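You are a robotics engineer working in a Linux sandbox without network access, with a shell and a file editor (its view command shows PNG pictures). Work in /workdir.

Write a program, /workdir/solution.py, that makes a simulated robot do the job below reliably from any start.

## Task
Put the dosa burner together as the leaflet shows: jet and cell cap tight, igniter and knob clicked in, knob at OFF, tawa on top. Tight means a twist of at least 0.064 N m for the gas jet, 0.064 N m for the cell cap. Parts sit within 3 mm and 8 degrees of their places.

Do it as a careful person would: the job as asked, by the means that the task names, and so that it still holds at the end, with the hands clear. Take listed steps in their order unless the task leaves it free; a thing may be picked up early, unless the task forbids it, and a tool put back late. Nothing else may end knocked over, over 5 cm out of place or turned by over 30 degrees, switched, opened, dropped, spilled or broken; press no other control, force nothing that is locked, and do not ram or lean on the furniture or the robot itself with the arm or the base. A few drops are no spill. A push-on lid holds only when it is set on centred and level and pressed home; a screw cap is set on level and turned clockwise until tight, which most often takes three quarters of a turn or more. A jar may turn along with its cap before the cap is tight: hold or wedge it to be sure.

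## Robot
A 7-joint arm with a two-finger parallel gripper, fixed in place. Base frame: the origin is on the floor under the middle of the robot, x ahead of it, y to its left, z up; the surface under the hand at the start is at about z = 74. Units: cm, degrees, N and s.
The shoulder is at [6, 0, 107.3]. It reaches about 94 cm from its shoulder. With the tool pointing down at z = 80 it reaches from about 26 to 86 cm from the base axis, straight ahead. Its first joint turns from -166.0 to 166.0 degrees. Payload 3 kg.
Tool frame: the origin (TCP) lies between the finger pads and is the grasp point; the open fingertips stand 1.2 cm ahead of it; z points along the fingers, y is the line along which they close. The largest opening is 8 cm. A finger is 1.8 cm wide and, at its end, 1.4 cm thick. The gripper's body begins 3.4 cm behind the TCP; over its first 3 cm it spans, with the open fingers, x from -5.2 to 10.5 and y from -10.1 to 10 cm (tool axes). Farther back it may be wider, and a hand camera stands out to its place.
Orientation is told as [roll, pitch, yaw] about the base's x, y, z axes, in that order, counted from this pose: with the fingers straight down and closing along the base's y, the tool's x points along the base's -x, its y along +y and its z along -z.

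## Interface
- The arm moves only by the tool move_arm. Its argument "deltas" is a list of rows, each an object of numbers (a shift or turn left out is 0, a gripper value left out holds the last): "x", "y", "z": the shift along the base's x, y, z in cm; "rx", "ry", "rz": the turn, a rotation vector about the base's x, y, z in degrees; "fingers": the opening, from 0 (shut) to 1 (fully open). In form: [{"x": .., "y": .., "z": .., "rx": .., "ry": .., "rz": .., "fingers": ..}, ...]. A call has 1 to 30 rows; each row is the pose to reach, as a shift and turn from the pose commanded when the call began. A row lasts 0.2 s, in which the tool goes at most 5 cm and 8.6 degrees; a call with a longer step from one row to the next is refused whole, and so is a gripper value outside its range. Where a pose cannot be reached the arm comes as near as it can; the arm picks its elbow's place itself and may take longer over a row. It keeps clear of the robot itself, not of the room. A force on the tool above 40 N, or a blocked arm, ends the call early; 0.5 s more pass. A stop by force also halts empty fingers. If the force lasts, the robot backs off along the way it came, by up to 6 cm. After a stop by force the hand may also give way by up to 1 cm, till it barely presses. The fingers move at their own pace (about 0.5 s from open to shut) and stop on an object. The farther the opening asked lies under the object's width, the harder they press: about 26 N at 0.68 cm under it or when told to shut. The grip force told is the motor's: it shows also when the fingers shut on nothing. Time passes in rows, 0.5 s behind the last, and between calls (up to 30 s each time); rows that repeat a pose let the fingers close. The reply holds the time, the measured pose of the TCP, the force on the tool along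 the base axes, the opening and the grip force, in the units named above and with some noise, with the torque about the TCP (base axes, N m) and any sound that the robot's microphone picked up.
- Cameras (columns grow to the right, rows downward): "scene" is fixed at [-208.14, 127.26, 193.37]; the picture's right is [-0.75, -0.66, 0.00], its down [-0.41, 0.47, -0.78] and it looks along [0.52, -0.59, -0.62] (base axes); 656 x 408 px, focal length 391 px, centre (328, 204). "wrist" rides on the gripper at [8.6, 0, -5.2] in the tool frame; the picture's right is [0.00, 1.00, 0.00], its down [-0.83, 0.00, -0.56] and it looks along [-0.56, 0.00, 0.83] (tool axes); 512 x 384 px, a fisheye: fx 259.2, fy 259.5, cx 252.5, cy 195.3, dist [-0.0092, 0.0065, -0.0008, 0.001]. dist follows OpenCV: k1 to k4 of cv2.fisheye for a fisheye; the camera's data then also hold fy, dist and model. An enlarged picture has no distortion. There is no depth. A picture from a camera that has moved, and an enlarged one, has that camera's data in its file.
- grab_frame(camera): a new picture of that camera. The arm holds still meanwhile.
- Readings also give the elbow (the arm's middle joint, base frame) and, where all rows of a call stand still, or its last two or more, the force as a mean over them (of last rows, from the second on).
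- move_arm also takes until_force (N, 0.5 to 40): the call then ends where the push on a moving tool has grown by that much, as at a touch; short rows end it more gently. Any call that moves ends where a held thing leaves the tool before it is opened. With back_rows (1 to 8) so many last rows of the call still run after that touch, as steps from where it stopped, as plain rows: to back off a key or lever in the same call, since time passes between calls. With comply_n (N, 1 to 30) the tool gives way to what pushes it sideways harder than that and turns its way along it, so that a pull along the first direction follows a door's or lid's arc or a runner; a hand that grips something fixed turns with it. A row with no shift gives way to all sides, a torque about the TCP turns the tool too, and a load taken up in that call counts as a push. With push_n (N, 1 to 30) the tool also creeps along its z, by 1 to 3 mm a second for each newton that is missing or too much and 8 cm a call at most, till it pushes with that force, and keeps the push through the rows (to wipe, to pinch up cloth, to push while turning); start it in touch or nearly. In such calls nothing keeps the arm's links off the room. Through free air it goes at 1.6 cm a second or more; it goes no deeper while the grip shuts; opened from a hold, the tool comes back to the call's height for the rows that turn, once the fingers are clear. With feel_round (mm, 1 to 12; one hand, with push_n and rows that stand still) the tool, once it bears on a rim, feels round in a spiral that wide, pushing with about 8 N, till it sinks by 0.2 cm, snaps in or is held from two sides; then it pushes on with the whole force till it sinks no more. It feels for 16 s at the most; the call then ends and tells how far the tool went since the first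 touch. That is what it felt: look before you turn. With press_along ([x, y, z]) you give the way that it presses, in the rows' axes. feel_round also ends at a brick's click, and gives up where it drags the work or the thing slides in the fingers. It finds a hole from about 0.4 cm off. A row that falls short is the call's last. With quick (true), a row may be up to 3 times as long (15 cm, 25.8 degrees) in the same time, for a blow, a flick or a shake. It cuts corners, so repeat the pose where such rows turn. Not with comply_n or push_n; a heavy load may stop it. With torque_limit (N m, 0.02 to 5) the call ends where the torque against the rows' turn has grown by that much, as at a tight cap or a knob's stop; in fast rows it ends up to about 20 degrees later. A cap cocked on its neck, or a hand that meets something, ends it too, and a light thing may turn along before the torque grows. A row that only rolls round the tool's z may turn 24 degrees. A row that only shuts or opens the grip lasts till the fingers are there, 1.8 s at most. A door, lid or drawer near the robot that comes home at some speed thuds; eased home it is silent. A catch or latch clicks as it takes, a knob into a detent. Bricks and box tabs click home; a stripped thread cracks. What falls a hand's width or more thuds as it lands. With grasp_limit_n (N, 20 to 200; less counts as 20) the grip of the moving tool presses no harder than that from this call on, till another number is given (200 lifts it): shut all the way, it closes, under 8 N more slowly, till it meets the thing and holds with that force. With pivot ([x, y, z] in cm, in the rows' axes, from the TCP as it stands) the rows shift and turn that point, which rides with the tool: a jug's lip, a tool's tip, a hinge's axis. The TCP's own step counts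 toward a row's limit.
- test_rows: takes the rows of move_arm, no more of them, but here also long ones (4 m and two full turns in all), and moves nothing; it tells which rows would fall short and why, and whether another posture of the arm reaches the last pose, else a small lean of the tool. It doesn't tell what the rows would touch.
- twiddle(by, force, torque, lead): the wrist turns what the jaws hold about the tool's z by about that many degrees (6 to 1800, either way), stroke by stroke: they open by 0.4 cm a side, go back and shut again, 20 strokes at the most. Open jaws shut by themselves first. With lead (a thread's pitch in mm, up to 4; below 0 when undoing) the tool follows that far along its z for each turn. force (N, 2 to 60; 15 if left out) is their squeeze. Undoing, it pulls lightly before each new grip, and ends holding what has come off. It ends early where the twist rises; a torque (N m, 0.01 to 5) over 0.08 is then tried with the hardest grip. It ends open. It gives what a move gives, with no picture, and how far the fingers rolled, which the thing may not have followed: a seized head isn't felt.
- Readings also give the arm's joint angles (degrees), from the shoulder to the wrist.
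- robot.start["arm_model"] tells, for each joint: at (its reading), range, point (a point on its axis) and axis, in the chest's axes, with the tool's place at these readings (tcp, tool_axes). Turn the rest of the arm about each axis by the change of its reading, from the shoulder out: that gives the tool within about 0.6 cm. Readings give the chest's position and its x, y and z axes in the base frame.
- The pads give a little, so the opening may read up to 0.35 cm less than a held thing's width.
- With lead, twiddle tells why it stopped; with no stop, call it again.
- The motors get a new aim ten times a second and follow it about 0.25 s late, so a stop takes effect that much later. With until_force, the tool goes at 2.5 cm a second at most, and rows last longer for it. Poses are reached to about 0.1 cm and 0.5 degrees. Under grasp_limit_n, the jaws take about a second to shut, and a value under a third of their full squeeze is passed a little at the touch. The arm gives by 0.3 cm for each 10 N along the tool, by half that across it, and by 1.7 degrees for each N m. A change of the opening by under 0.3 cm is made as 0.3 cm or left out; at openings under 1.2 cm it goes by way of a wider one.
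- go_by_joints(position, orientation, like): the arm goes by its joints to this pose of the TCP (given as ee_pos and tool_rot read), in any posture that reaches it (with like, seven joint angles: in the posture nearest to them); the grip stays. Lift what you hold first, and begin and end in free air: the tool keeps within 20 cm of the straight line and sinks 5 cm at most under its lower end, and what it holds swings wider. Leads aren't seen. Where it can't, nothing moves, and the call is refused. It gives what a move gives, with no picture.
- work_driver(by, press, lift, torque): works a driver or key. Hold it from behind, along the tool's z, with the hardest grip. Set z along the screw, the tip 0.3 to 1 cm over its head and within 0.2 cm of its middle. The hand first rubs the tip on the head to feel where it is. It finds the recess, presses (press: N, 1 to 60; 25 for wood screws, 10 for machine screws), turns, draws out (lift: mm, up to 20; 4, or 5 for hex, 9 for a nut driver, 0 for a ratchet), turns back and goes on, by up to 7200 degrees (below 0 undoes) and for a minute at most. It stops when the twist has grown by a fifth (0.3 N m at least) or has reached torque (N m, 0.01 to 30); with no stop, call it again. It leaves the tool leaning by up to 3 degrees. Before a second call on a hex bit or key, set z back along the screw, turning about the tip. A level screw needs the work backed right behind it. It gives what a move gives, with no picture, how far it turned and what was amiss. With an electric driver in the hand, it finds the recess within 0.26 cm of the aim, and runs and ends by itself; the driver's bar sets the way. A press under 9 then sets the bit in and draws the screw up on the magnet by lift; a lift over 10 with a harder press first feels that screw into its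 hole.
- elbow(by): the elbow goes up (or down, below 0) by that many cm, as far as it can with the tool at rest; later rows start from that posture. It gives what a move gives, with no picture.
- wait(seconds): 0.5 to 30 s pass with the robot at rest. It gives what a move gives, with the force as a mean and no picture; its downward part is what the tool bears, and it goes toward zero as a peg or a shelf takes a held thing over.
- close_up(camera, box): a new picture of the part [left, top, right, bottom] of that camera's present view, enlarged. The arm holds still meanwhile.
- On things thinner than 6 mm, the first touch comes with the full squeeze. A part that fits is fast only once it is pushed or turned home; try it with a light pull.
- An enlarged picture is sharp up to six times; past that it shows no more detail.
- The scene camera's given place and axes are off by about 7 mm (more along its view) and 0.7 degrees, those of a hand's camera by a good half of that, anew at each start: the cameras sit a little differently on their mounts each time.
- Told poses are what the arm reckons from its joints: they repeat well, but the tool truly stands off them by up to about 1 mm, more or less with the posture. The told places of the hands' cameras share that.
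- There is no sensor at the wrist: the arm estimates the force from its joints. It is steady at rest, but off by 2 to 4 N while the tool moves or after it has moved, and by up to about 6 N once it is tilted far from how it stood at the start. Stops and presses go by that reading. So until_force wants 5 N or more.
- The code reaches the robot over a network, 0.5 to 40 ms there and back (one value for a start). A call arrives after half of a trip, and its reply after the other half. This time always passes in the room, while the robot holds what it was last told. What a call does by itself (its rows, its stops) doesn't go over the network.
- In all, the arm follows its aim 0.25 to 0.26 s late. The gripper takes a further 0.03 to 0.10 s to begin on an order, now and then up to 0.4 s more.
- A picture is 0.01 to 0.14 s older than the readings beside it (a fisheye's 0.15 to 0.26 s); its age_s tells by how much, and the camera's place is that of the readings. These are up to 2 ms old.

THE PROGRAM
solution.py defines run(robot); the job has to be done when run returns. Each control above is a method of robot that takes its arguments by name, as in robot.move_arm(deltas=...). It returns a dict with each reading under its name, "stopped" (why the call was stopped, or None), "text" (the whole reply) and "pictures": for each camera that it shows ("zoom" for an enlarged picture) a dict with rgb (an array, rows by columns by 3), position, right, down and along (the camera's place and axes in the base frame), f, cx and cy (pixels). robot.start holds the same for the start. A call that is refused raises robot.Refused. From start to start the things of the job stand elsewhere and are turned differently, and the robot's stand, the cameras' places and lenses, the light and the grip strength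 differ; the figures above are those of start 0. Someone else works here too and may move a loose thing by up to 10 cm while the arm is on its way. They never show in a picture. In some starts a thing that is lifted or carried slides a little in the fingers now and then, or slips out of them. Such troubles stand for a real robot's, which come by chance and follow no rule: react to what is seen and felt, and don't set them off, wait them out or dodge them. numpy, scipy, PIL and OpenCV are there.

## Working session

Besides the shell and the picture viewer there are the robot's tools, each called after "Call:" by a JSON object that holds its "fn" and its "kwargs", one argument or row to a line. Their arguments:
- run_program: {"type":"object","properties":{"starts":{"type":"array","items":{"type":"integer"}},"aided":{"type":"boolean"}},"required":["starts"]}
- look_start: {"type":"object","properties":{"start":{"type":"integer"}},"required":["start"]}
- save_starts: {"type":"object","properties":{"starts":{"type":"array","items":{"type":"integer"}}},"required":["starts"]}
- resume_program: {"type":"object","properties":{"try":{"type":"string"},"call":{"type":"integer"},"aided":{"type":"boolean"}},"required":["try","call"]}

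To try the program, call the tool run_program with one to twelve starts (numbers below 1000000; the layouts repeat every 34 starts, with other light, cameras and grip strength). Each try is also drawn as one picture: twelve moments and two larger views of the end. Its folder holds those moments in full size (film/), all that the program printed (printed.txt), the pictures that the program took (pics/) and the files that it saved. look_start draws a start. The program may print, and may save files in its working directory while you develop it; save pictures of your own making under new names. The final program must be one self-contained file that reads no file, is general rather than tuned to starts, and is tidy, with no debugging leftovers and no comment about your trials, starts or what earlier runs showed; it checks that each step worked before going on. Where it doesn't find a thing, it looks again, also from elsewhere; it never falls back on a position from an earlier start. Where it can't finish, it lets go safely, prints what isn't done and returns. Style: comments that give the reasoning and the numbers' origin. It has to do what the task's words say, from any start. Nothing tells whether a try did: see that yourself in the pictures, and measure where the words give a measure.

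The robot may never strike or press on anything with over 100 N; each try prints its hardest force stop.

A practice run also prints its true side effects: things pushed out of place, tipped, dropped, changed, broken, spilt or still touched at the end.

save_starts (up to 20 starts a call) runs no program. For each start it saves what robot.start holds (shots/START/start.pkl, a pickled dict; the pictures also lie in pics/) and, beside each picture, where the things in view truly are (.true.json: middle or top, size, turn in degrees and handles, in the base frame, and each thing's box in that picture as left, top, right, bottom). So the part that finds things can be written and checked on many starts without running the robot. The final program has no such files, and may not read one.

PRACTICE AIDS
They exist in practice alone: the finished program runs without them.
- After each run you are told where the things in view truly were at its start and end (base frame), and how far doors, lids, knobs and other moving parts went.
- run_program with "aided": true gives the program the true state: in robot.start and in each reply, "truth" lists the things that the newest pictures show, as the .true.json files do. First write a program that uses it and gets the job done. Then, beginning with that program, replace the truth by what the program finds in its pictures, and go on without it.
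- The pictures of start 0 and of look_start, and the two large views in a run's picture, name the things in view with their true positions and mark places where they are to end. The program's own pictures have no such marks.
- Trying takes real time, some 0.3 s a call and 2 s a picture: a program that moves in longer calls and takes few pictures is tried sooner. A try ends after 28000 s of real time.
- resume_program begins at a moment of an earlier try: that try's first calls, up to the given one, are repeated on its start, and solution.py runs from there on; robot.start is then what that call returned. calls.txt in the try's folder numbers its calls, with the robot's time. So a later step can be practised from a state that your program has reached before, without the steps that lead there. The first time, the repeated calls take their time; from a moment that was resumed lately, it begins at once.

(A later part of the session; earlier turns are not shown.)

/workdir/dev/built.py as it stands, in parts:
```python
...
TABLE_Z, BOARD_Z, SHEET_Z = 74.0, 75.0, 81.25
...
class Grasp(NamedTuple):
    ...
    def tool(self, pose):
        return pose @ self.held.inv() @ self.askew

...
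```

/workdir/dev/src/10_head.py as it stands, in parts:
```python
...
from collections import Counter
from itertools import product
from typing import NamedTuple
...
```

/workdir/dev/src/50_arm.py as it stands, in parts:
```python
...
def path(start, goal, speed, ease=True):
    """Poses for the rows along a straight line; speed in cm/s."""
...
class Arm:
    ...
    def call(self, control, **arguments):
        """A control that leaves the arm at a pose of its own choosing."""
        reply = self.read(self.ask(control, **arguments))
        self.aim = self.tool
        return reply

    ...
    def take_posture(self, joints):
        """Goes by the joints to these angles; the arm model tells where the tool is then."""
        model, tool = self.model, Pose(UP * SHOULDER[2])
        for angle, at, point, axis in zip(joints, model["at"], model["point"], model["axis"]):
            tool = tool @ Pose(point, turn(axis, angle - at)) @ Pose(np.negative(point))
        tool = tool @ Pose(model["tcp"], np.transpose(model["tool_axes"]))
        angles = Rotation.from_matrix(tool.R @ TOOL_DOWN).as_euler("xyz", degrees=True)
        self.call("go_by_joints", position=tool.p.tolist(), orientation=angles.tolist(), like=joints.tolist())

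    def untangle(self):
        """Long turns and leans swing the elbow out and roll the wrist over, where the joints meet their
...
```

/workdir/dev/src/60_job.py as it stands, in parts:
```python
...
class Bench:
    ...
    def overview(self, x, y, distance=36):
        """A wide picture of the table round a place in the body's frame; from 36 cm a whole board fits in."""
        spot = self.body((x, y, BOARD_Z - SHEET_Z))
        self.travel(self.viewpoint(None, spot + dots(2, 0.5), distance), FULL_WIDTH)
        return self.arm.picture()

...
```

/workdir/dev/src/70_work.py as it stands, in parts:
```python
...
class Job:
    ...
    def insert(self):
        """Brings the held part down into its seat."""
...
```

Call:
{"fn": "resume_program", "kwargs": {
  "try": "043_start123",
  "call": 134,
  "aided": true
}}

```text
start 123: the program ran to its end; ended at 176 s after 4 calls; force stops 0; side effects: none; picture: runs/049_start123/film.png
truly, at the start (base frame, cm): steel burner body middle [52.5, 33.9, 78.7], turned -46.0 degrees; drip pan middle [21.9, 55.3, 75.7], turned -49.0 degrees; burner cup middle [41.3, 51.0, 76.3], turned -49.0 degrees; flame ring middle [33.2, 46.3, 75.8], turned -91.0 degrees; burner top middle [26.8, 39.3, 75.7], turned -93.0 degrees; round pan stand middle [36.9, 67.3, 78.0], turned -49.0 degrees; igniter cell middle [77.8, 5.5, 77.5], turned -47.0 degrees; black iron tawa middle [76.5, 17.2, 77.4], turned -137.0 degrees; gas jet middle [36.3, 53.2, 75.7], turned -49.0 degrees; spark igniter middle [49.2, 61.7, 75.6], turned 37.0 degrees; gas knob middle [71.9, 0.8, 76.2], turned -47.0 degrees; cell cap middle [61.1, 13.7, 75.9], turned -47.0 degrees
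truly, at the end (base frame, cm): steel burner body middle [52.5, 33.9, 78.7], turned -46.0 degrees; drip pan middle [21.9, 55.3, 75.7], turned -49.0 degrees; burner cup middle [41.3, 51.0, 76.3], turned -49.0 degrees; flame ring middle [33.2, 46.3, 75.8], turned -91.0 degrees; burner top middle [26.8, 39.3, 75.7], turned -93.0 degrees; round pan stand middle [36.9, 67.3, 78.0], turned -49.0 degrees; igniter cell middle [77.8, 5.5, 77.5], turned -47.0 degrees; black iron tawa middle [76.5, 17.2, 77.4], turned -137.0 degrees; gas jet middle [44.5, 26.1, 81.9], turned -20.0 degrees; spark igniter middle [49.2, 61.7, 75.6], turned 37.0 degrees; gas knob middle [71.9, 0.8, 76.2], turned -47.0 degrees; cell cap middle [61.1, 13.7, 75.9], turned -47.0 degrees
start [ 43.6  25.6 101.8] [163.6, 32.7, -118.5, 155.5, 86.2, 18.2, -63.0]
[120.5  13.8 -79.  114.   57.5  34.8 -42. ] [118.1, 11.3, -75.5, 114.3, 53.8, 33.1, -40.1] [51.48, 48.66, 115.36] 172.0 None
[ 77.4  -5.1 -39.5 107.5  28.7  51.4 -21. ] [76.8, -5.0, -39.0, 107.4, 28.8, 51.5, -21.1] [52.64, 41.63, 124.9] 173.9 None
[ 34.3 -24.    0.  136.    0.   68.    0. ] [33.7, -24.2, 0.5, 136.2, 0.2, 67.7, -0.1] [40.81, 23.71, 112.07] 175.8 None
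```

```bash
cd /workdir && python3 - <<'EOF'
import sys; sys.path.insert(0,'dev'); from ed import *
sub('50_arm.py','''        self.call("go_by_joints", position=tool.p.tolist(), orientation=angles.tolist(), like=joints.tolist())
''','''        with suppress(Trouble):     # if that is refused, the present posture has to serve
            self.call("go_by_joints", position=tool.p.tolist(), orientation=angles.tolist(), like=joints.tolist())
''')
sub('10_head.py','from itertools','from contextlib import suppress\nfrom itertools')
sub('60_job.py','''        spot = self.body((x, y, BOARD_Z - SHEET_Z))
''','''        spot = self.body((x, y, BOARD_Z - SHEET_Z))
        self.arm.untangle()
''')
EOF
grep -v "spots\|widebody\|test_rows" runs/043_start120/trace.txt | sed -n '/===== ring/,$p' | cut -c1-170 | head -90; cat runs/043_start120/printed.txt | tail -3
```

```text
352 ===== ring True t=556
359 exam top [-24.37 -13.15  -6.26] tilt 0.4 yaw 43.2 m 0.42 w 4.3 T [-24.4 -13.1  -6.2] 0 -12 twist 3 cpu 1 
      grasp 4.1 (0, 0) askew [0. 0. 0.] twist 30 lean 0 open 5.5 cost 0.0 room 2.90 sunk 0.00 seat cpu 0
362 look2 top [ 0.01  0.01 -0.02] m 0.34
371 DROP top 7 19 [-22.26 -12.02   5.64] tilt 0.0 yaw 38.2
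      372 move_arm {} [40.83, 42.9, 88.54] [0.7, -1.6, -1.0] thud 
373 !!!! top: the arm stopped on its way: the held thing left the tool (injected)
374 LOST top [-14.7   -7.93   5.61]
385 exam top [-16.19 -15.29  -5.85] tilt 178.1 yaw 103.1 m 0.34 w 4.7 T [-16.2 -15.3  -7.2] 180 142 twist 4 cpu 6 
393 exam top [-16.19 -15.29  -5.85] tilt 178.1 yaw 103.1 m 0.35 w 4.9 T [-16.2 -15.3  -7.2] 180 142 twist 4 cpu 6 
      grasp 4.1 (135, 0) askew [0. 0. 0.] twist 77 lean 45 open 5.5 cost 0.0 room 3.00 sunk 0.03 SPOT cpu 0
405 look2 top [-0.03 -0.01  0.2 ] m 0.05
405 !!!! top: it is no longer where it was
417 exam top [-15.8  -17.2   -5.48] tilt 78.4 yaw -134.8 m 0.13 w 0.9  twist 3 cpu 6 
417 LOST top [-16.19 -15.29  -5.85]
429 exam top [-13.42 -16.59  -5.8 ] tilt 178.3 yaw -16.6 m 0.37 w 5.1  twist 4 cpu 6 
      grasp 4.1 (135, 0) askew [0. 0. 0.] twist 114 lean 45 open 5.5 cost 0.0 room 2.41 sunk 0.00 SPOT cpu 0
446 look2 top [ 0.02 -0.03  0.17] m 0.64
459   lower True [  0.04 -13.11   2.04] tilt 90.1 yaw -85.8 twist 17 lean 45
      465 go_by_joints [-82.3, 43.0, 128.8, 134.1, -32.8, 78.1, 28.1] -> [33.4, -24.5, 1.1, 136.1, 0.6, 68.2, -0.7]
472 exam top [  0.04 -13.01   2.05] tilt 89.3 yaw -85.9 m 0.32 w 4.2 T [  0.1 -12.3  -0.7] 90 4 twist 3 cpu 6 
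      grasp 4.1 (60, 0) askew [0. 0. 0.] twist 16 lean 30 open 5.5 cost 0.0 room 1.65 sunk 0.00 SPOT cpu 1
494 look2 top [ 0.03 -0.02 -0.01] m 0.34
506   lower True [ -0.02 -12.5    0.29] tilt 15.3 yaw 122.9 twist 0 lean 45
511 !!!! top: the arm stopped on its way: the pose is out of reach
      514 go_by_joints [156.1, 39.5, -131.5, 134.3, 29.1, 76.3, -25.2] -> [34.3, -24.4, 0.6, 136.0, 0.3, 68.3, -0.4]
522 exam top [ -0.05 -12.1   -0.08] tilt 0.4 yaw 43.2 m 0.44 w 4.4 T [ -0.  -12.1  -0. ] 0 -35 twist 3 cpu 1 
      grasp 4.1 (0, 0) askew [0. 0. 0.] twist -3 lean 0 open 5.5 cost 0.0 room 1.55 sunk 0.00 seat cpu 0
525 look2 top [-0.   -0.   -0.08] m 0.37
      534 move_arm {} [56.99, 38.58, 88.36] [0.7, -1.9, -1.3]  stopped in row 10: the held thing left the tool; the commanded pose is now the measured on
534 !!!! top: the arm stopped on its way: stopped in row 10: the held thing left the tool; the commanded pose is now the measured one
535 LOST top [ 0.06 -0.04  5.44]
546 exam top [24.44  6.94 -4.16] tilt 90.3 yaw 88.6 m 0.08 w 0.1 T [-0.7 -1.9  4.2] 0 -7 twist 2 cpu 6 
546 LOST top [23.24  6.   -6.24]
554 exam top [ 9.34 -3.3   1.68] tilt 93.1 yaw -98.2 m 0.14 w 1.0 T [-0.7 -1.9  4.2] 0 -7 twist 3 cpu 7 
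554 LOST top [ 8.27 -2.59  2.04]
564 exam top [0.36 2.74 1.73] tilt 65.9 yaw -114.6 m 0.20 w 1.4 T [-0.7 -1.9  4.2] 0 -7 twist -89 cpu 6 
564 LOST top [-0.5   2.07  2.07]
571 exam top [21.32  5.98 -2.63] tilt 117.6 yaw 122.8 m 0.08 w 0.2 T [-0.7 -1.9  4.2] 0 -7 twist 2 cpu 6 
571 LOST top [23.47  5.94 -4.15]
582 exam top [ 0.83 -2.07  3.33] tilt 114.6 yaw 142.6 m 0.21 w 1.7 T [-0.7 -1.9  4.2] 0 -7 twist 3 cpu 6 
582 LOST top [ 2.93 -4.39  2.1 ]
589 exam top [-6.59  2.83  2.09] tilt 113.6 yaw 159.6 m 0.15 w 1.3 T [-0.7 -1.9  4.2] 0 -7 twist 3 cpu 6 
589 LOST top [-3.2   2.85  2.1 ]
599 exam top [-1.    1.41  1.75] tilt 25.2 yaw 123.3 m 0.36 w 2.0 T [-0.7 -1.9  4.2] 0 -7 twist -42 cpu 6 
599 LOST top [-2.14  1.15  2.09]
606 exam top [ 2.97 15.23 -5.41] tilt 27.8 yaw 43.5 m 0.03 w 0.1 T [-0.7 -1.9  4.2] 0 -7 twist 2 cpu 7 
606 LOST top [ 2.38 15.9  -5.66]
616 exam top [1.88 2.26 2.26] tilt 92.4 yaw -89.2 m 0.26 w 2.2 T [-0.7 -1.9  4.2] 0 -7 twist 89 cpu 6 
616 LOST top [3.14 2.01 0.02]
624 exam top [ 16.54 -19.03  -4.67] tilt 124.1 yaw 85.7 m 0.11 w 1.0 T [-0.7 -1.9  4.2] 0 -7 twist 3 cpu 6 
624 LOST top [ 16.43 -20.68  -5.15]
634 exam top [ -7.73 -15.35   2.47] tilt 114.8 yaw -162.1 m 0.15 w 1.4 T [-0.7 -1.9  4.2] 0 -7 twist 3 cpu 5 
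634 LOST top [ -7.01 -14.75   0.01]
641 exam top [27.39 -2.55 -3.86] tilt 98.8 yaw 81.2 m 0.13 w 0.8 T [-0.7 -1.9  4.2] 0 -7 twist 3 cpu 5 
641 LOST top [27.07 -1.22 -4.65]
651 exam top [6.38 0.2  2.92] tilt 66.1 yaw -164.2 m 0.16 w 1.2 T [-0.7 -1.9  4.2] 0 -7 twist 3 cpu 7 
651 LOST top [ 6.13 -0.9   0.01]
658 exam top [6.66 1.91 1.29] tilt 77.1 yaw -156.6 m 0.17 w 1.4 T [-0.7 -1.9  4.2] 0 -7 twist 2 cpu 8 
658 LOST top [5.95 1.32 0.  ]
668 exam top [ 1.52 -2.38  2.85] tilt 87.8 yaw -57.5 m 0.27 w 2.8 T [-0.7 -1.9  4.2] 0 -7 twist 3 cpu 7 
668 LOST top [ 3.87 -2.59  2.09]
677 exam top [-7.48 12.02 -4.44] tilt 59.1 yaw 90.2 m 0.08 w 0.7 T [-0.7 -1.9  4.2] 0 -7 twist 133 cpu 7 
677 LOST top [-7.2  13.47 -5.15]
689 exam top [ 15.04 -28.47  -3.93] tilt 114.1 yaw 88.1 m 0.08 w 0.7 T [-0.7 -1.9  4.2] 0 -7 twist 4 cpu 5 
689 LOST top [ 16.22 -29.98  -7.24]
697 exam top [ -5.61 -12.38   2.33] tilt 116.3 yaw 81.2 m 0.19 w 1.6 T [-0.7 -1.9  4.2] 0 -7 twist 3 cpu 5 
697 LOST top [ -5.51 -11.78   2.12]
707 exam top [4.65 3.39 2.66] tilt 58.6 yaw -119.9 m 0.17 w 1.4 T [-0.7 -1.9  4.2] 0 -7 twist 3 cpu 6 
707 LOST top [5.12 1.81 1.54]
714 exam top [ -8.3  -12.42   2.45] tilt 118.3 yaw 82.5 m 0.15 w 1.2 T [-0.7 -1.9  4.2] 0 -7 twist 3 cpu 5 
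714 LOST top [ -9.95 -12.37   2.1 ]
724 exam top [33.52  7.29 -2.57] tilt 136.6 yaw -85.6 m 0.10 w 0.4 T [-0.7 -1.9  4.2] 0 -7 twist 2 cpu 6 
724 LOST top [32.18  6.54 -4.15]
738 exam top [31.18  0.56 -4.3 ] tilt 81.2 yaw -27.2 m 0.08 w 0.1  twist 3 cpu 6 
738 LOST top [28.82  1.09 -6.24]
745 exam top [31.25 15.46 -4.01] tilt 46.0 yaw -114.6 m 0.10 w 0.8  twist 2 cpu 5 
745 LOST top [31.03 15.14 -4.14]
749 LOST top [ 0.06 -0.04  5.44]
759 exam top [24.36  6.9  -4.17] tilt 90.1 yaw 88.8 m 0.08 w 0.2 T [-0.7 -1.9  4.2] 0 -7 twist 2 cpu 6 
759 LOST top [23.28  5.94 -6.25]
766 exam top [24.02 12.66 -2.58] tilt 117.5 yaw 65.5 m 0.09 w 0.4  twist 2 cpu 4 
766 LOST top [24.73 10.75 -6.27]
777 exam top [-1.34 -0.13  0.64] tilt 27.3 yaw -158.3 m 0.43 w 2.1 T [-0.7 -1.9  4.2] 0 -7 twist -89 cpu 4 
777 LOST top [-0.87  2.81  2.1 ]
784 exam top [25.41 11.59 -2.67] tilt 134.7 yaw 71.9 m 0.11 w 0.4 T [-0.7 -1.9  4.2] 0 -7 twist 2 cpu 5 
784 LOST top [24.33  8.73 -4.14]
795 exam top [ 0.7  -2.22  3.4 ] tilt 116.8 yaw 143.2 m 0.20 w 1.7 T [-0.7 -1.9  4.2] 0 -7 twist 3 cpu 6 
795 LOST top [ 2.1  -5.1   2.08]
802 exam top [-3.71  3.87  3.  ] tilt 58.9 yaw -55.0 m 0.16 w 1.4 T [-0.7 -1.9  4.2] 0 -7 twist 2 cpu 6 
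open ['top', 'knob']
```

```bash
cd /workdir && cat dev/src/35_search.py; cat dev/lib.py; ls runs/043_start120/d5[345]*
```

```text
# ---------------------------------------------------------------- finding things

# Merits: a part at its true pose reaches 0.3 to 0.8, another thing 0.25 at best, a bare surface 0.1.
SURE, FOUND, STILL_THERE = 0.42, 0.27, 0.14


def likeness(colours, colour):
    """1 for the colour itself, falling off gently, so that a highlight or a shadow still counts."""
    off = (colours - colour[:3]) / np.array([colour[3], colour[3], colour[4]])
    return 1 / (1 + 0.5 * np.sum(off ** 2, axis=-1)) ** 2


def plan_view(view, z, cell):
    """A grid in the level plane at height z and the colours seen there; nan where it is out of sight."""
    eye, look = view.camera.p, view.camera.R[:, 2]
    height = eye[2] - z
    middle = eye + 0.5 * height * look
    steps = np.arange(-1.4 * height, 1.4 * height, cell)
    x, y = np.meshgrid(middle[0] + steps, middle[1] + steps)
    grid = np.dstack([x, y, 0 * x + z])
    return grid, np.where(view.shows(grid)[..., None], view.colours(grid), np.nan)


def mean_over(image, figure):
    """The mean of a likeness over a figure laid round each cell. What is out of sight counts for little."""
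    image = np.nan_to_num(image, nan=0.15).astype(np.float32)
    return cv2.filter2D(image, -1, (figure / figure.sum()).astype(np.float32), borderType=cv2.BORDER_REPLICATE)


def peaks(score, apart, count):
    """Grid indices of the highest scores, each apart cells from all higher ones."""
    score, found = score.copy(), []
    rows, cols = np.indices(score.shape)
    while len(found) < count and score.max() > 0.02:
        found.append(np.unravel_index(np.argmax(score), score.shape))
        score[np.hypot(rows - found[-1][0], cols - found[-1][1]) < apart] = 0
    return found


def patches(view, name, floor, grounds, allowed, count):
    """Contrast and spot, on the plane at height floor, of the patches that have the part's
    colour and one of the grounds' colours round them."""
    inner, outer, height = PATCH[name]
    cell = max(0.15, min(outer / 8, 0.25))
    grid, colours = plan_view(view, floor + height, cell)
    gap = 1.2 if name in LONG else 0.4      # a long part sticks out of its patch
    k = np.arange(-int((outer + gap + 1) / cell), int((outer + gap + 1) / cell) + 1) * cell
    r = np.hypot(*np.meshgrid(k, k))
    off = np.maximum(r - outer, inner - r)
    halo = (off > gap) & (off < gap + 1)
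    image = likeness(colours, PAINT[name][0][0])
    ground = np.max([likeness(colours, colour) for colour in grounds], axis=0)
    score = (mean_over(image, off <= 0) - mean_over(image, halo)) * mean_over(ground, halo) * allowed(grid)
    return [(score[i], grid[i] - UP * height) for i in peaks(score, max(2.5, outer) / cell, count)]


def rectangles(view, z, colour, half, yaws, count):
    """Poses of the likeliest level rectangles of this colour and half size."""
    cell = 0.5
    grid, colours = plan_view(view, z, cell)
    image = likeness(colours, colour)
    reach = int((np.hypot(*half) + 4) / cell)
    x, y = np.meshgrid(*[np.arange(-reach, reach + 1) * cell] * 2)
    scores = []
    for c, s in zip(np.cos(np.radians(yaws)), np.sin(np.radians(yaws))):
        off = np.maximum(np.abs(c * x + s * y) - half[0], np.abs(c * y - s * x) - half[1])
        scores.append(mean_over(image, (off < 0) & (off > -6)) - mean_over(image, (off > 0) & (off < 3)))
    best = yaws[np.argmax(scores, axis=0)]
    return [level(grid[i], best[i]) for i in peaks(np.max(scores, axis=0), 12 / cell, count)]


def best_shift(view, shape, pose, radius, cell, others=()):
    """Slides a shape about in the level plane. Returns its best edge score and that pose."""
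    points, tangents = seen_edges(view, shape, pose, others, spacing=3 * cell)
    if len(points) < 6:
        return 0.0, pose
    normal = normals_in(view, pose, points, tangents)[1]
    k = np.arange(-round(radius / cell), round(radius / cell) + 1) * cell
    shifts = np.array([(x, y, 0) for x in k for y in k])
    uv = view.project(pose(points) + shifts[:, None])
    dx, dy = view.slopes(0.6 * cell * view.pixels_per_cm(pose.p))
    step = np.linalg.norm(view.sample(dx, uv) * normal[:, :1] + view.sample(dy, uv) * normal[:, 1:], axis=-1)
    score = np.sum(step / (step + 2 * EDGE_STEP), axis=1) / (len(points) + 3)     # a few points prove little
    return float(score.max()), pose.moved(shifts[np.argmax(score)])


def colour_fit(view, name, pose, others=()):
    """How like the part's colours the picture is where this pose puts them. Marks on its top
    count only while that is up."""
    fits = []
    for colour, points in PAINT[name][:None if pose.tilt < 50 else 1]:
        own = [([solid], pose) for solid in SHAPES[name][1:] if not solid.holds(points).any()]
        points = pose(points)
        points = points[view.shows(points) & ~covered(view.camera.p, points, [*own, *others])]
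        fits.append(likeness(view.colours(points), colour).mean() if len(points) else 0.3)
    return float(np.sqrt(np.prod(fits) ** (1 / len(fits))))


class Fit(NamedTuple):
    merit: float        # 0 to 1: how well edges and colours agree with the part at this pose
    weight: float       # for choosing between poses: one that explains more edges weighs more
    pose: Pose


def judged(views, name, pose, others=()):
    """The few edges that tell how a part is turned count as much as all its rims. Chance gives
    an edge 0.1, and its scatter falls with the root of the edges' number."""
    shape, fits = SHAPES[name], []
    for view in views:
        edges, count = support(view, shape[:1], pose, [(shape[1:], pose), *others] if shape[1:] else others)
        if shape[1:]:
            marks, seen = support(view, shape[1:], pose, [(shape[:1], pose), *others])
            edges, count = np.sqrt(edges * (marks if seen >= 8 else 0.7 * edges)), count + seen
        fits.append(np.array([edges, max(edges - 0.1, 0) * np.sqrt(count)]) * colour_fit(view, name, pose, others))
    return Fit(*map(float, np.mean(fits, axis=0)), pose)


def best_of(fits):
    return max(fits, key=lambda fit: fit.weight)


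def likeliest_of(fits):
    """A part stands upright unless something has happened to it, and else it mostly lies flat."""
    return max(fits, key=lambda fit: fit.weight * (1.12 if fit.pose.tilt < 5 else
                                                   1.0 if abs(wrap(fit.pose.tilt, 90)) < 5 else 0.93))


def refined(views, name, pose, spread, reach, others=()):
    """The part's pose fitted to the pictures. spread: what is expected along x, y, z (cm) and
    about them (degrees); reach: how far from the first pose its edges are looked for."""
    pivot = middle_of(name)
    step = adjust(lambda x: [(view, SHAPES[name], nudged(pose, x, pivot), others) for view in views],
                  np.maximum(spread, 1e-4), reach * NARROWING)
    return nudged(pose, step, pivot)


def plain_ways(name):
    """How a part is laid out: upright, and a long one also on its side. Each family of turns comes
    with how many of it deserve a closer look, since a part's two ends may look much alike."""
    return flat_ways(name)[:2 if name in LONG else 1]


def flat_ways(name):
    """How a part can come to rest on a level surface."""
    ways = [([Pose()], 1), ([tipped(90, yaw) for yaw in range(0, 360, 15)], 3), ([tipped(180, 0)], 1)]
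    return ways[:1 if name in WIDE else 2 if name in LONG else 3]


def leaning_ways(name):
    """How it can lean on something, in steps that move its rim by less than a centimetre."""
    step = np.clip(50 / radius_of(name), 7, 18)
    turns = [tipped(tilt, yaw) for tilt in np.arange(step / 2, 45 if name in WIDE else 180, step)
             for yaw in np.linspace(0, 360, max(3, round(360 * np.sin(np.radians(tilt)) / step)), endpoint=False)]
    return [(turns, 8)]


def unlike_best(view, name, tried, axis, apart, count):
    """Of (edge score, pose) the count best poses in which that axis points degrees apart."""
    kept = []
    for _, pose in sorted(tried, key=lambda t: -t[0] * colour_fit(view, name, t[1])):
        if len(kept) < count and all(angle_between(pose.R[:, axis], other.R[:, axis]) > apart for other in kept):
            kept.append(pose)
    return kept


def identify(views, name, spot, radius, ways, others=()):
    """The best fit of a part that rests near a spot in one of the ways. One picture cannot tell
    higher from nearer, so only a second one frees the height and the tilt."""
    view, shape, fits = views[0], SHAPES[name], []
    cell = max(0.08, 1.4 / view.pixels_per_cm(spot), radius / 15)
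    spread = (0.3, 0.3, 0.3, 4, 4, 5) if views[1:] else (0.3, 0.3, 0.1, 0, 0, 5)

    def spun(pose, yaws, count):
        turned = [best_shift(view, shape[1:], pose @ level((0, 0, 0), yaw), cell, cell, [(shape[:1], pose)])
                  for yaw in yaws]
        return unlike_best(view, name, turned, 0, 100, count)

    for turns, count in ways:
        tried = [best_shift(view, shape[:1], stood(name, pose, spot), radius, cell, others) for pose in turns]
        poses = unlike_best(view, name, tried, 2, 10 if count > 3 else 50, count)
        if name in PERIOD:      # first all round, then finely, as the wood's grain lies close beside every edge
            period, step = PERIOD[name]
            poses = [spun(coarse, np.linspace(-step, step, 9), 1)[0]
                     for pose in poses for coarse in spun(pose, np.arange(0, period, step), 2)]
        fits += [judged(views, name, refined(views, name, pose, spread, 4 * cell if views[1:] else 2.5 * cell, others),
                        others) for pose in poses]
    return likeliest_of(fits)


def climbed(views, name, fit, others):
    """A wide part's rim can be matched along one side only, at a wrong height and tilt. It is fitted
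    afresh from nearer and farther and tipped each way, for as long as that gains."""
    sight = unit(fit.pose.p - views[0].camera.p)
    steps = [np.r_[nearer * sight, 0, 0, 0] for nearer in (-3, -1.5, 1.5, 3)] + \
            [np.r_[0, 0, 0, tip] for tip in dots(7, 0, 6)]
    pose = best_of(judged(views, name, refined(views, name, nudged(fit.pose, step, middle_of(name)),
                                               (1, 1, 1, 5, 5, 5), 1.2, others), others) for step in steps).pose
    best = identify(views, name, ground_under(name, pose), 0.5, [([Pose(R=pose.R)], 1)], others)
    return climbed(views, name, best, others) if best.weight > 1.05 * fit.weight else fit


def in_hand(view, name, held):
    """The pose of a held part in the tool frame, or None. The pads fix it across the fingers,
    but it may have slid down between them or swung about the line that joins them."""
    def fitted(guess, spread, reach):
        step = adjust(lambda x: [(view, SHAPES[name], view.tool @ nudged(guess, x, guess.inv().p), ())],
                      spread, reach * NARROWING)
        return judged([view], name, view.tool @ nudged(guess, step, guess.inv().p))

    firm = fitted(held, (0.05, 0.03, 0.2, 0.3, 1.5, 1.0), 0.2)
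    down = view.tool.R.T @ -UP
    slid = best_of(fitted(Pose(down * slide, turn("y", swing)) @ held, (0.1, 0.03, 0.2, 0.3, 4, 2), 0.3)
                   for slide, swing in [(s, 0) for s in (0.3, 0.6, 0.9, 1.3)] + [(0.2, s) for s in (-20, -10, 10, 20)])
    best = slid if slid.merit > 1.2 * firm.merit and slid.weight > 1.1 * firm.weight else firm
    return view.tool.inv() @ best.pose if best.merit > STILL_THERE else None


def body_guesses(view, landmarks):
    """(score, pose) of the places where the picture shows a steel sheet of the body's size."""
    half = (SHEET_BACK - SHEET_FRONT) / 2
    found = [best_shift(view, landmarks + SHEET, pose @ level((0, 0, 0), flip + twist) @ Pose((0, half - SHEET_BACK, 0)),
                        2.5, 0.25)
             for pose in rectangles(view, SHEET_Z, STEEL, (SHEET_X, half), np.arange(0, 180, 4), 3)
             for flip in (0, 180) for twist in (-4, 0, 4)]
    poses = [fitted_level([view], landmarks + SHEET, pose, 0.6) for _, pose in sorted(found, key=lambda f: -f[0])[:4]]
    return sorted(((support(view, landmarks, pose)[0] * plainness(view, pose), pose) for pose in poses),
                  key=lambda f: -f[0])


def body_in(view, guess):
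    """The body as one close-up shows it, up to 3.5 cm and 6 degrees from the guess."""
    tried = [best_shift(view, BODY, guess @ level((0, 0, 0), twist), 3.5, 0.2) for twist in (-4, -2, 0, 2, 4)]
    return fitted_level([view], BODY, max(tried, key=lambda t: t[0])[1], 0.6)


def bare_steel(view, body):
    points = body([(x, y, 0) for x in (-9, -7, -5, 5, 7, 9) for y in range(-7, 9)])
    return points[view.shows(points)]


def plainness(view, body):
    """The share of the sheet that is smooth, which a printed leaflet or a tiled floor is not."""
    points = bare_steel(view, body)
    if len(points) < 20:
        return 0.0
    dx, dy = (view.sample(slope, view.project(points)) for slope in view.slopes(1))
    return float(np.mean(np.sqrt(np.sum(dx ** 2 + dy ** 2, axis=-1)) < EDGE_STEP))


def tint_of(view, body):
    """The colour cast of light and camera, read off the steel."""
    return view.tint + np.median(view.colours(bare_steel(view, body)), axis=0)[:2]


def fitted_level(views, shape, pose, reach, others=()):
    """For what stands level on the table: only its place and its turn are fitted."""
    def at(x):
        return level(pose.p + (x[0], x[1], 0), pose.yaw + x[2])

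    return at(adjust(lambda x: [(view, shape, at(x), others) for view in views], (reach, reach, 3 * reach),
                     reach * NARROWING))
import glob,pickle,sys,types
_src=''.join(open(f).read() for f in sorted(glob.glob('/workdir/dev/src/*.py')))
import os
if not os.path.exists('/workdir/dev/built.py') or open('/workdir/dev/built.py').read()!=_src:
    with open(f'/workdir/dev/built{os.getpid()}.tmp','w') as _f: _f.write(_src)
    os.replace(f'/workdir/dev/built{os.getpid()}.tmp','/workdir/dev/built.py')
from built import *
np.set_printoptions(suppress=True,linewidth=170,precision=3)
def ld(f): return pickle.load(open(f,'rb'))
def overlay(view,items,sc=2,gamma=.75):
    im=cv2.resize(view.rgb[...,::-1],None,fx=sc,fy=sc,interpolation=cv2.INTER_CUBIC)
    im=(255*(im/255.)**gamma).astype(np.uint8)
    for it in items:
        shape,pose=it[:2]
        P,_=seen_edges(view,shape,pose,it[2] if len(it)>2 else ())
        for u,v in (view.project(pose(P))+.5)*sc-.5: cv2.circle(im,(int(round(u)),int(round(v))),1,(0,255,0),-1)
    return im
def sheet(ims,cols,size,out='/workdir/dev/m.png',labels=None):
    L=[]
    for k,i in enumerate(ims):
        i=cv2.resize(i,(size,int(size*i.shape[0]/i.shape[1])),interpolation=cv2.INTER_AREA)
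        if labels: cv2.putText(i,str(labels[k]),(3,13),0,.45,(0,255,255),1)
        L.append(i)
    h=max(i.shape[0] for i in L); L=[np.pad(i,((0,h-i.shape[0]),(0,0),(0,0))) for i in L]
    while len(L)%cols: L.append(np.zeros_like(L[0]))
    cv2.imwrite(out,np.vstack([np.hstack(L[i:i+cols]) for i in range(0,len(L),cols)]))
def true_pose(t):
    n=t['name'].split()[-1]; z=t['foot_top_z'][0]
    P=level((*t['centre'][:2],z),t['yaw'])
    if n=='tawa': P=P@Pose((-6.6,0,0))
    if n=='body': P=level(P((0,1.42,SHEET_Z-z)),t['yaw'])
    if n=='igniter' and t['tilt']>45: P=level(t['centre'],t['yaw'])@Pose((0,0,0),turn('y',-90))@Pose((0,0,-1.7))
    return P
def ldview(f,mount=np.zeros(6)):
    p=ld(f); return View(p['pic'],p.get('mount',mount),Pose(*p['tool']),p['width'])
class FakeArm: pass
def ldd(f):
    """a debug pickle -> views, bench, dict"""
    d=ld(f); vs=[View(dict(v['pic'],rgb=cv2.imdecode(v['pic']['rgb'],1)),d['mount'],Pose(*v['tool']),v['width'],d['tint']) for v in d.get('views',[d])]
    a=FakeArm(); a.tool=vs[0].tool; a.mount=d['mount']; a.tint=d['tint']; a.manages=lambda t:True; b=Bench(a); b.body=Pose(*d['body']); b.doubtful=False
    for k in ('loose','fitted','holders'): setattr(b,k,{n:Pose(*x) for n,x in d[k].items()})
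    b.boards=[(Pose(*p),h) for p,h in d['boards']] if 'boards' in d else [(b.body@Pose((x,-2,0)),h) for x,h in BOARDS]
    d['pose']=d['pose'] and Pose(*d['pose']); d['held']=d['held'] and Pose(*d['held'])
    return vs,b,d
def rel(b,pose):
    q=b.body.inv()@pose; return f'{q.p.round(2)} tilt {q.tilt:.1f} yaw {q.yaw if not 45<q.tilt<135 else foot_bearing(q):.1f}'
runs/043_start120/d539_over_all.jpg
runs/043_start120/d539_over_all.pkl
runs/043_start120/d546_exam_top.jpg
runs/043_start120/d546_exam_top.pkl
runs/043_start120/d554_exam_top.jpg
runs/043_start120/d554_exam_top.pkl
runs/043_start120/d557_over_all.jpg
runs/043_start120/d557_over_all.pkl
```

```bash
cd /workdir && cat dev/src/25_parts.py
```

```text
# Sizes in cm, measured on enlarged side and top views. Each part has its origin in the middle
# of its foot and z up. The body's origin is on its top sheet under the burner's axis, with
# y towards the igniter's socket.
TABLE_Z, BOARD_Z, SHEET_Z = 74.0, 75.0, 81.25
SOCKET_XY, TUBE_XY, STEM_XY = (0.0, 4.25), (-7.2, -12.33), (7.2, -12.33)
MARKS = np.array([(*xy, 0) for xy in (SOCKET_XY, TUBE_XY, STEM_XY)])
SHEET_X, SHEET_FRONT, SHEET_BACK, CORNER = 12.0, -16.0, 10.95, 2.5       # the last is a radius

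BOSS = [Lathe([(0, 0), (2.45, 0), (2.45, 0.4), (2.3, 0.56), (1.2, 0.56), (1.2, 1.39), (1.05, 1.56),
               (0.3, 1.56), (0.3, 2.1), (0.2, 2.24), (0, 2.24)])]
SOCKET = [Placed(Lathe([(0, 0), (0.69, 0), (0.69, 0.95), (0.39, 1.0), (0.33, 0.92), (0.33, 0.05), (0, 0.05)],
                       plain=(5,)), Pose((*SOCKET_XY, 0)))]
TUBE = [Placed(Lathe([(0.75, 0), (1.05, 0), (1.05, 0.65), (0.81, 0.69), (0.75, 0.58)], plain=(0,)),
               Pose((*TUBE_XY, 0)))]
STEM = [Placed(Lathe([(0, 0), (0.8, 0), (0.8, 0.13), (0.3, 0.17), (0.3, 0.86), (0.2, 0.98), (0, 0.98)]),
               Pose((*STEM_XY, 0)))]
CASE = [Block((-SHEET_X, SHEET_FRONT, TABLE_Z - SHEET_Z), (SHEET_X, SHEET_BACK, -0.15), plain=True)]
SHEET = [Line([(x, SHEET_FRONT + CORNER, -0.1), (x, SHEET_BACK - CORNER, -0.1)]) for x in (-SHEET_X, SHEET_X)] + \
        [Line([(CORNER - SHEET_X, y, -0.1), (SHEET_X - CORNER, y, -0.1)]) for y in (SHEET_FRONT, SHEET_BACK)]
HANDLE = Pose((14.2, 0, 2.1), turn("y", 81.5))

SHAPES = {
    "jet": [Lathe([(0, 0.9), (0.33, 0.9), (0.38, 0), (0.68, 0), (0.765, 0.08), (0.76, 1.25), (0.63, 1.25),
                   (0.35, 1.49), (0, 1.56)], plain=(1, 3, 7))],
    "pan": [Lathe([(2.5, 0), (7.8, 0), (7.8, 0.6), (7.43, 0.57), (7.4, 0.3), (2.87, 0.3), (2.85, 1.33), (2.5, 1.31)]),
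            loop(dots(0.83, 0.3, 24) + (*SOCKET_XY, 0))],
    "igniter": [Lathe([(0, 0), (0.21, 0), (0.29, 0.1), (0.29, 0.9), (0.6, 0.9), (0.6, 2.65), (0.45, 2.8), (0.11, 2.8),
                       (0.11, 3.4), (0, 3.4)])],
    "cup": [Lathe([(1.26, 0), (2.0, 0.08), (2.0, 1.5), (2.9, 1.5), (2.9, 2.6), (2.23, 2.56), (2.2, 1.9),
                   (1.27, 1.86)])],
    "ring": [Lathe([(1.48, 0.05), (2.0, 0), (2.15, 0.78), (2.95, 0.78), (2.95, 1.68), (1.53, 1.69)])],
    "top": [Lathe([(0, 0), (1.45, 0), (1.45, 0.6), (2.1, 0.6), (2.1, 1.3), (1.2, 1.5), (0, 1.6)], plain=(5,))],
    "cell": [Lathe([(0, 0), (0.7, 0), (0.7, 3.6), (0.7, 4.85), (0.26, 4.9), (0.26, 5.0), (0, 5.0)], plain=(4,))],
    "cap": [Lathe([(0, 1.5), (1.1, 1.5), (1.12, 0), (1.42, 0.03), (1.41, 1.74), (1.355, 1.78), (0, 1.78)], plain=(1,))],
    "knob": [Lathe([(0, 0), (1.78, 0), (1.79, 0.85), (1.68, 0.9), (0, 0.9)]),
             Block((-0.56, -1.66, 1.0), (0.56, 1.66, 2.42)),
             Placed(rectangle(0.1, 0.56), Pose((0, 0.91, 2.51)))],
    "stand": [Lathe([(8.1, 0), (8.8, 0), (8.8, 0.7), (8.1, 0.7)])] +
             [Placed(Block(low, high), level((0, 0, 0), yaw)) for yaw in (45, 135, 225, 315)
              for low, high in (((3.65, -0.3, 4.7), (8.8, 0.3, 5.95)), ((8.1, -0.33, 0.7), (8.8, 0.33, 4.7)))],
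    "tawa": [Lathe([(0, 0), (6, 0), (11.5, 0.85), (0, 0.85)], plain=(1,)),
             Placed(Lathe([(0, 0), (1.05, 0), (1.22, 1.2), (1.25, 9.3), (0.8, 10.7), (0, 10.7)], plain=(2, 3)), HANDLE),
             Block((11.5, -1.1, 1.0), (14.2, 1.1, 1.5), plain=True)],
}

SKINS = {name: skin_of(shape) for name, shape in SHAPES.items()}
BODY = BOSS + SOCKET + TUBE + STEM
# The parts are laid out on a board to either side of the body: about which x, and its half sizes.
BOARDS = ((30, (12.5, 19.5)), (-30, (14.3, 18.4)))
LEAFLET_Y = 25.0        # it stands behind the body and the right board
# The wooden holders that are fixed to the boards for the two long parts.
HOLDERS = {"igniter": [Lathe([(0.33, 0), (1.0, 0), (1.0, 1.2), (0.33, 1.2)], plain=(0,))],
           "cell": [Lathe([(0.75, 0), (1.25, 0), (1.25, 1.2), (0.75, 1.2)], plain=(0,))]}


# A colour is log(red / green), log(blue / green) and log brightness against mid grey, then the
# spread of the first two and of the last. They are measured with the steel sheet taken as neutral.
BRASS, RED, BLUE = (0.18, -0.65, 0.05, 0.13, 0.5), (0.7, 0, 0.1, 0.28, 0.7), (-0.12, 0.4, -0.6, 0.2, 0.5)
WHITE, ZINC, DARK = (0.02, -0.02, 0.45, 0.1, 0.45), (0.02, -0.02, 0, 0.06, 0.4), (0, 0.03, -0.35, 0.06, 0.4)
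ENAMEL, IRON, BLACK = (-0.05, 0.02, -0.35, 0.05, 0.5), (0.05, 0, -0.4, 0.05, 0.4), (0.03, -0.01, -0.8, 0.09, 0.4)
TEAK, STEEL, MARK = (0.36, -0.22, -0.1, 0.08, 0.5), (0, 0, 0.25, 0.08, 0.35), (0, 0, 0.2, 0.12, 0.6)
WOOD, CLOTH = (0.21, -0.25, 0, 0.08, 0.6), (-0.13, -0.07, 0, 0.06, 0.6)

# Points inside each part, which from any side show its colour.
PAINT = {
    "jet": [(BRASS, dots(0.4, 0.7))],
    "pan": [(ENAMEL, np.r_[dots(3.4, 0.2), dots(6.5, 0.2)])],
    "igniter": [(WHITE, np.r_[dots(0.2, 1.4, 4), dots(0.2, 2.3, 4)])],
    "cup": [(ZINC, np.r_[dots(2.55, 2.2), dots(1.65, 1.2)])],
    "ring": [(BRASS, dots(2.2, 1.3))],
    "top": [(DARK, np.r_[dots(0.5, 1.0), dots(1.6, 1.0)])],
    "cell": [(BLUE, np.r_[dots(0.3, 0.7, 4), dots(0.3, 1.3, 4)])],
    "cap": [(RED, dots(0.9, 1.0))],
    "knob": [(BLACK, np.r_[dots(1.3, 0.5), [(0, -0.7, 2.5), (0, -1.2, 2.5)]]),
             (MARK, np.array([(0, 0.7, 2.5), (0, 1.2, 2.5)]))],
    "stand": [(BLACK, np.r_[dots(8.45, 0.35, 24), dots(6, 5.4, 8)[1::2], dots(4.5, 5.4, 8)[1::2]])],
    "tawa": [(IRON, np.r_[dots(5, 0.6), dots(10, 0.8)]), (TEAK, HANDLE([(0, 0, z) for z in (2, 4, 6, 8)])),
             (IRON, np.array([(12.2, 0, 1.3), (12.8, 0, 1.3), (13.4, 0, 1.3)]))],
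}
# From above each part is a patch of its first colour: inner radius, outer radius, height.
PATCH = {"jet": (0, 0.7, 0.7), "pan": (3, 7.5, 0.3), "igniter": (0, 0.6, 0.8), "cup": (1.5, 2.8, 2.2),
         "ring": (1.7, 2.8, 1.3), "top": (0, 2.0, 1.0), "cell": (0, 0.6, 1.6), "cap": (0, 1.3, 1.2),
         "knob": (0, 1.7, 1.0), "stand": (8.1, 8.8, 0.35), "tawa": (0, 11, 0.8)}
# Parts that are not round: after how many degrees they look the same, and a fine enough search step.
PERIOD = {"pan": (360, 5), "knob": (360, 12), "stand": (90, 2.5), "tawa": (360, 3)}
LONG = ("igniter", "cell")          # they stand only in a holder
WIDE = ("pan", "stand", "tawa")     # too wide to tumble over in a short fall


class Seat(NamedTuple):
    """Where a part belongs, in the body's frame. Heights are those of its foot above the sheet."""
    xy: tuple
    home: float         # when it is fully home
    entry: float        # when it first meets what takes it
    let_go: float       # when it is in far enough to be let go
    yaw: float = 0.0


# In the leaflet's order. The heights come from the sizes above and from touching down on each seat.
# The knob's mark is its y, and OFF is printed on the body's y side of the stem. The leaflet's view
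# from above has the tawa's handle 39 degrees off the body's x.
SEATS = {"jet": Seat((0, 0), 1.56, 2.24, 1.88), "pan": Seat((0, 0), 0, 1.0, 0.05),
         "igniter": Seat(SOCKET_XY, 0.05, 1.0, 0.4), "cup": Seat((0, 0), 0.55, 1.56, 0.6),
         "ring": Seat((0, 0), 2.45, 3.15, 2.5), "top": Seat((0, 0), 3.55, 4.15, 3.75),
         "cell": Seat(TUBE_XY, -3.65, 0.7, -2.4), "cap": Seat(TUBE_XY, 0, 0.7, 0.45),
         "knob": Seat(STEM_XY, 0.17, 1.0, 0.3), "stand": Seat((0, 0), 0, 0.6, 0.05),
         "tawa": Seat((0, 0), 5.95, 5.95, 6.0, -39)}
PITCH_MM = {"jet": 1.0, "cap": 1.5}     # the screwed parts and how far they sink in a turn
CLICKED = {"igniter": (2.8, 0.6), "knob": (2.45, 0.0)}     # height of the face to press, finger opening for it

# How each upright part is held: the fingertips' height above its foot, and the opening when shut on it.
# The heights leave the fingers just clear of what is round the seat.
HOLDS = {"jet": (0.25, 1.5), "pan": (0.45, 5.67), "igniter": (1.3, 1.08), "cup": (1.4, 5.74), "ring": (0.65, 5.81),
         "top": (0.5, 4.09), "cell": (3.4, 1.33), "cap": (0.4, 2.73), "knob": (1.35, 1.15), "stand": (3.85, 0.59),
         "tawa": (0.15, 2.2)}
KNOB_BASE = (0.12, 3.55)        # a knob that has fallen over is taken by its round base, not by its bar
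# With the hand at 45 degrees to a slim part, the pads touch it well above their lowest corner.
SIDE_TIPS = {"jet": 0.12, "igniter": 1.0, "cell": 2.45}


def middle_of(name):
    """The point of a part's axis halfway up its turned solid."""
    return UP * SHAPES[name][0].outline[:, 1].max() / 2


def radius_of(name):
    return SHAPES[name][0].outline[:, 0].max()


def waist_of(name):
    """The height of the middle of a part's widest band."""
    r, z = SHAPES[name][0].outline.T
    band = z[r > r.max() - 0.1]
    return (band.min() + band.max()) / 2


def skin(name, pose):
    return pose(SKINS[name])


def ground_under(name, pose):
    """The spot under a part's middle at the height of its lowest point."""
    return np.r_[pose(middle_of(name))[:2], skin(name, pose)[:, 2].min()]


def stood(name, pose, spot):
    """The part, turned as in the pose, resting on a spot."""
    return pose.moved(spot - ground_under(name, pose))


def tipped(tilt, yaw):
    """Tipped so that the foot points along yaw."""
    return Pose(R=turn("z", yaw) @ turn("y", -tilt))


def foot_bearing(pose):
    return bearing(-pose.R[:, 2])
```

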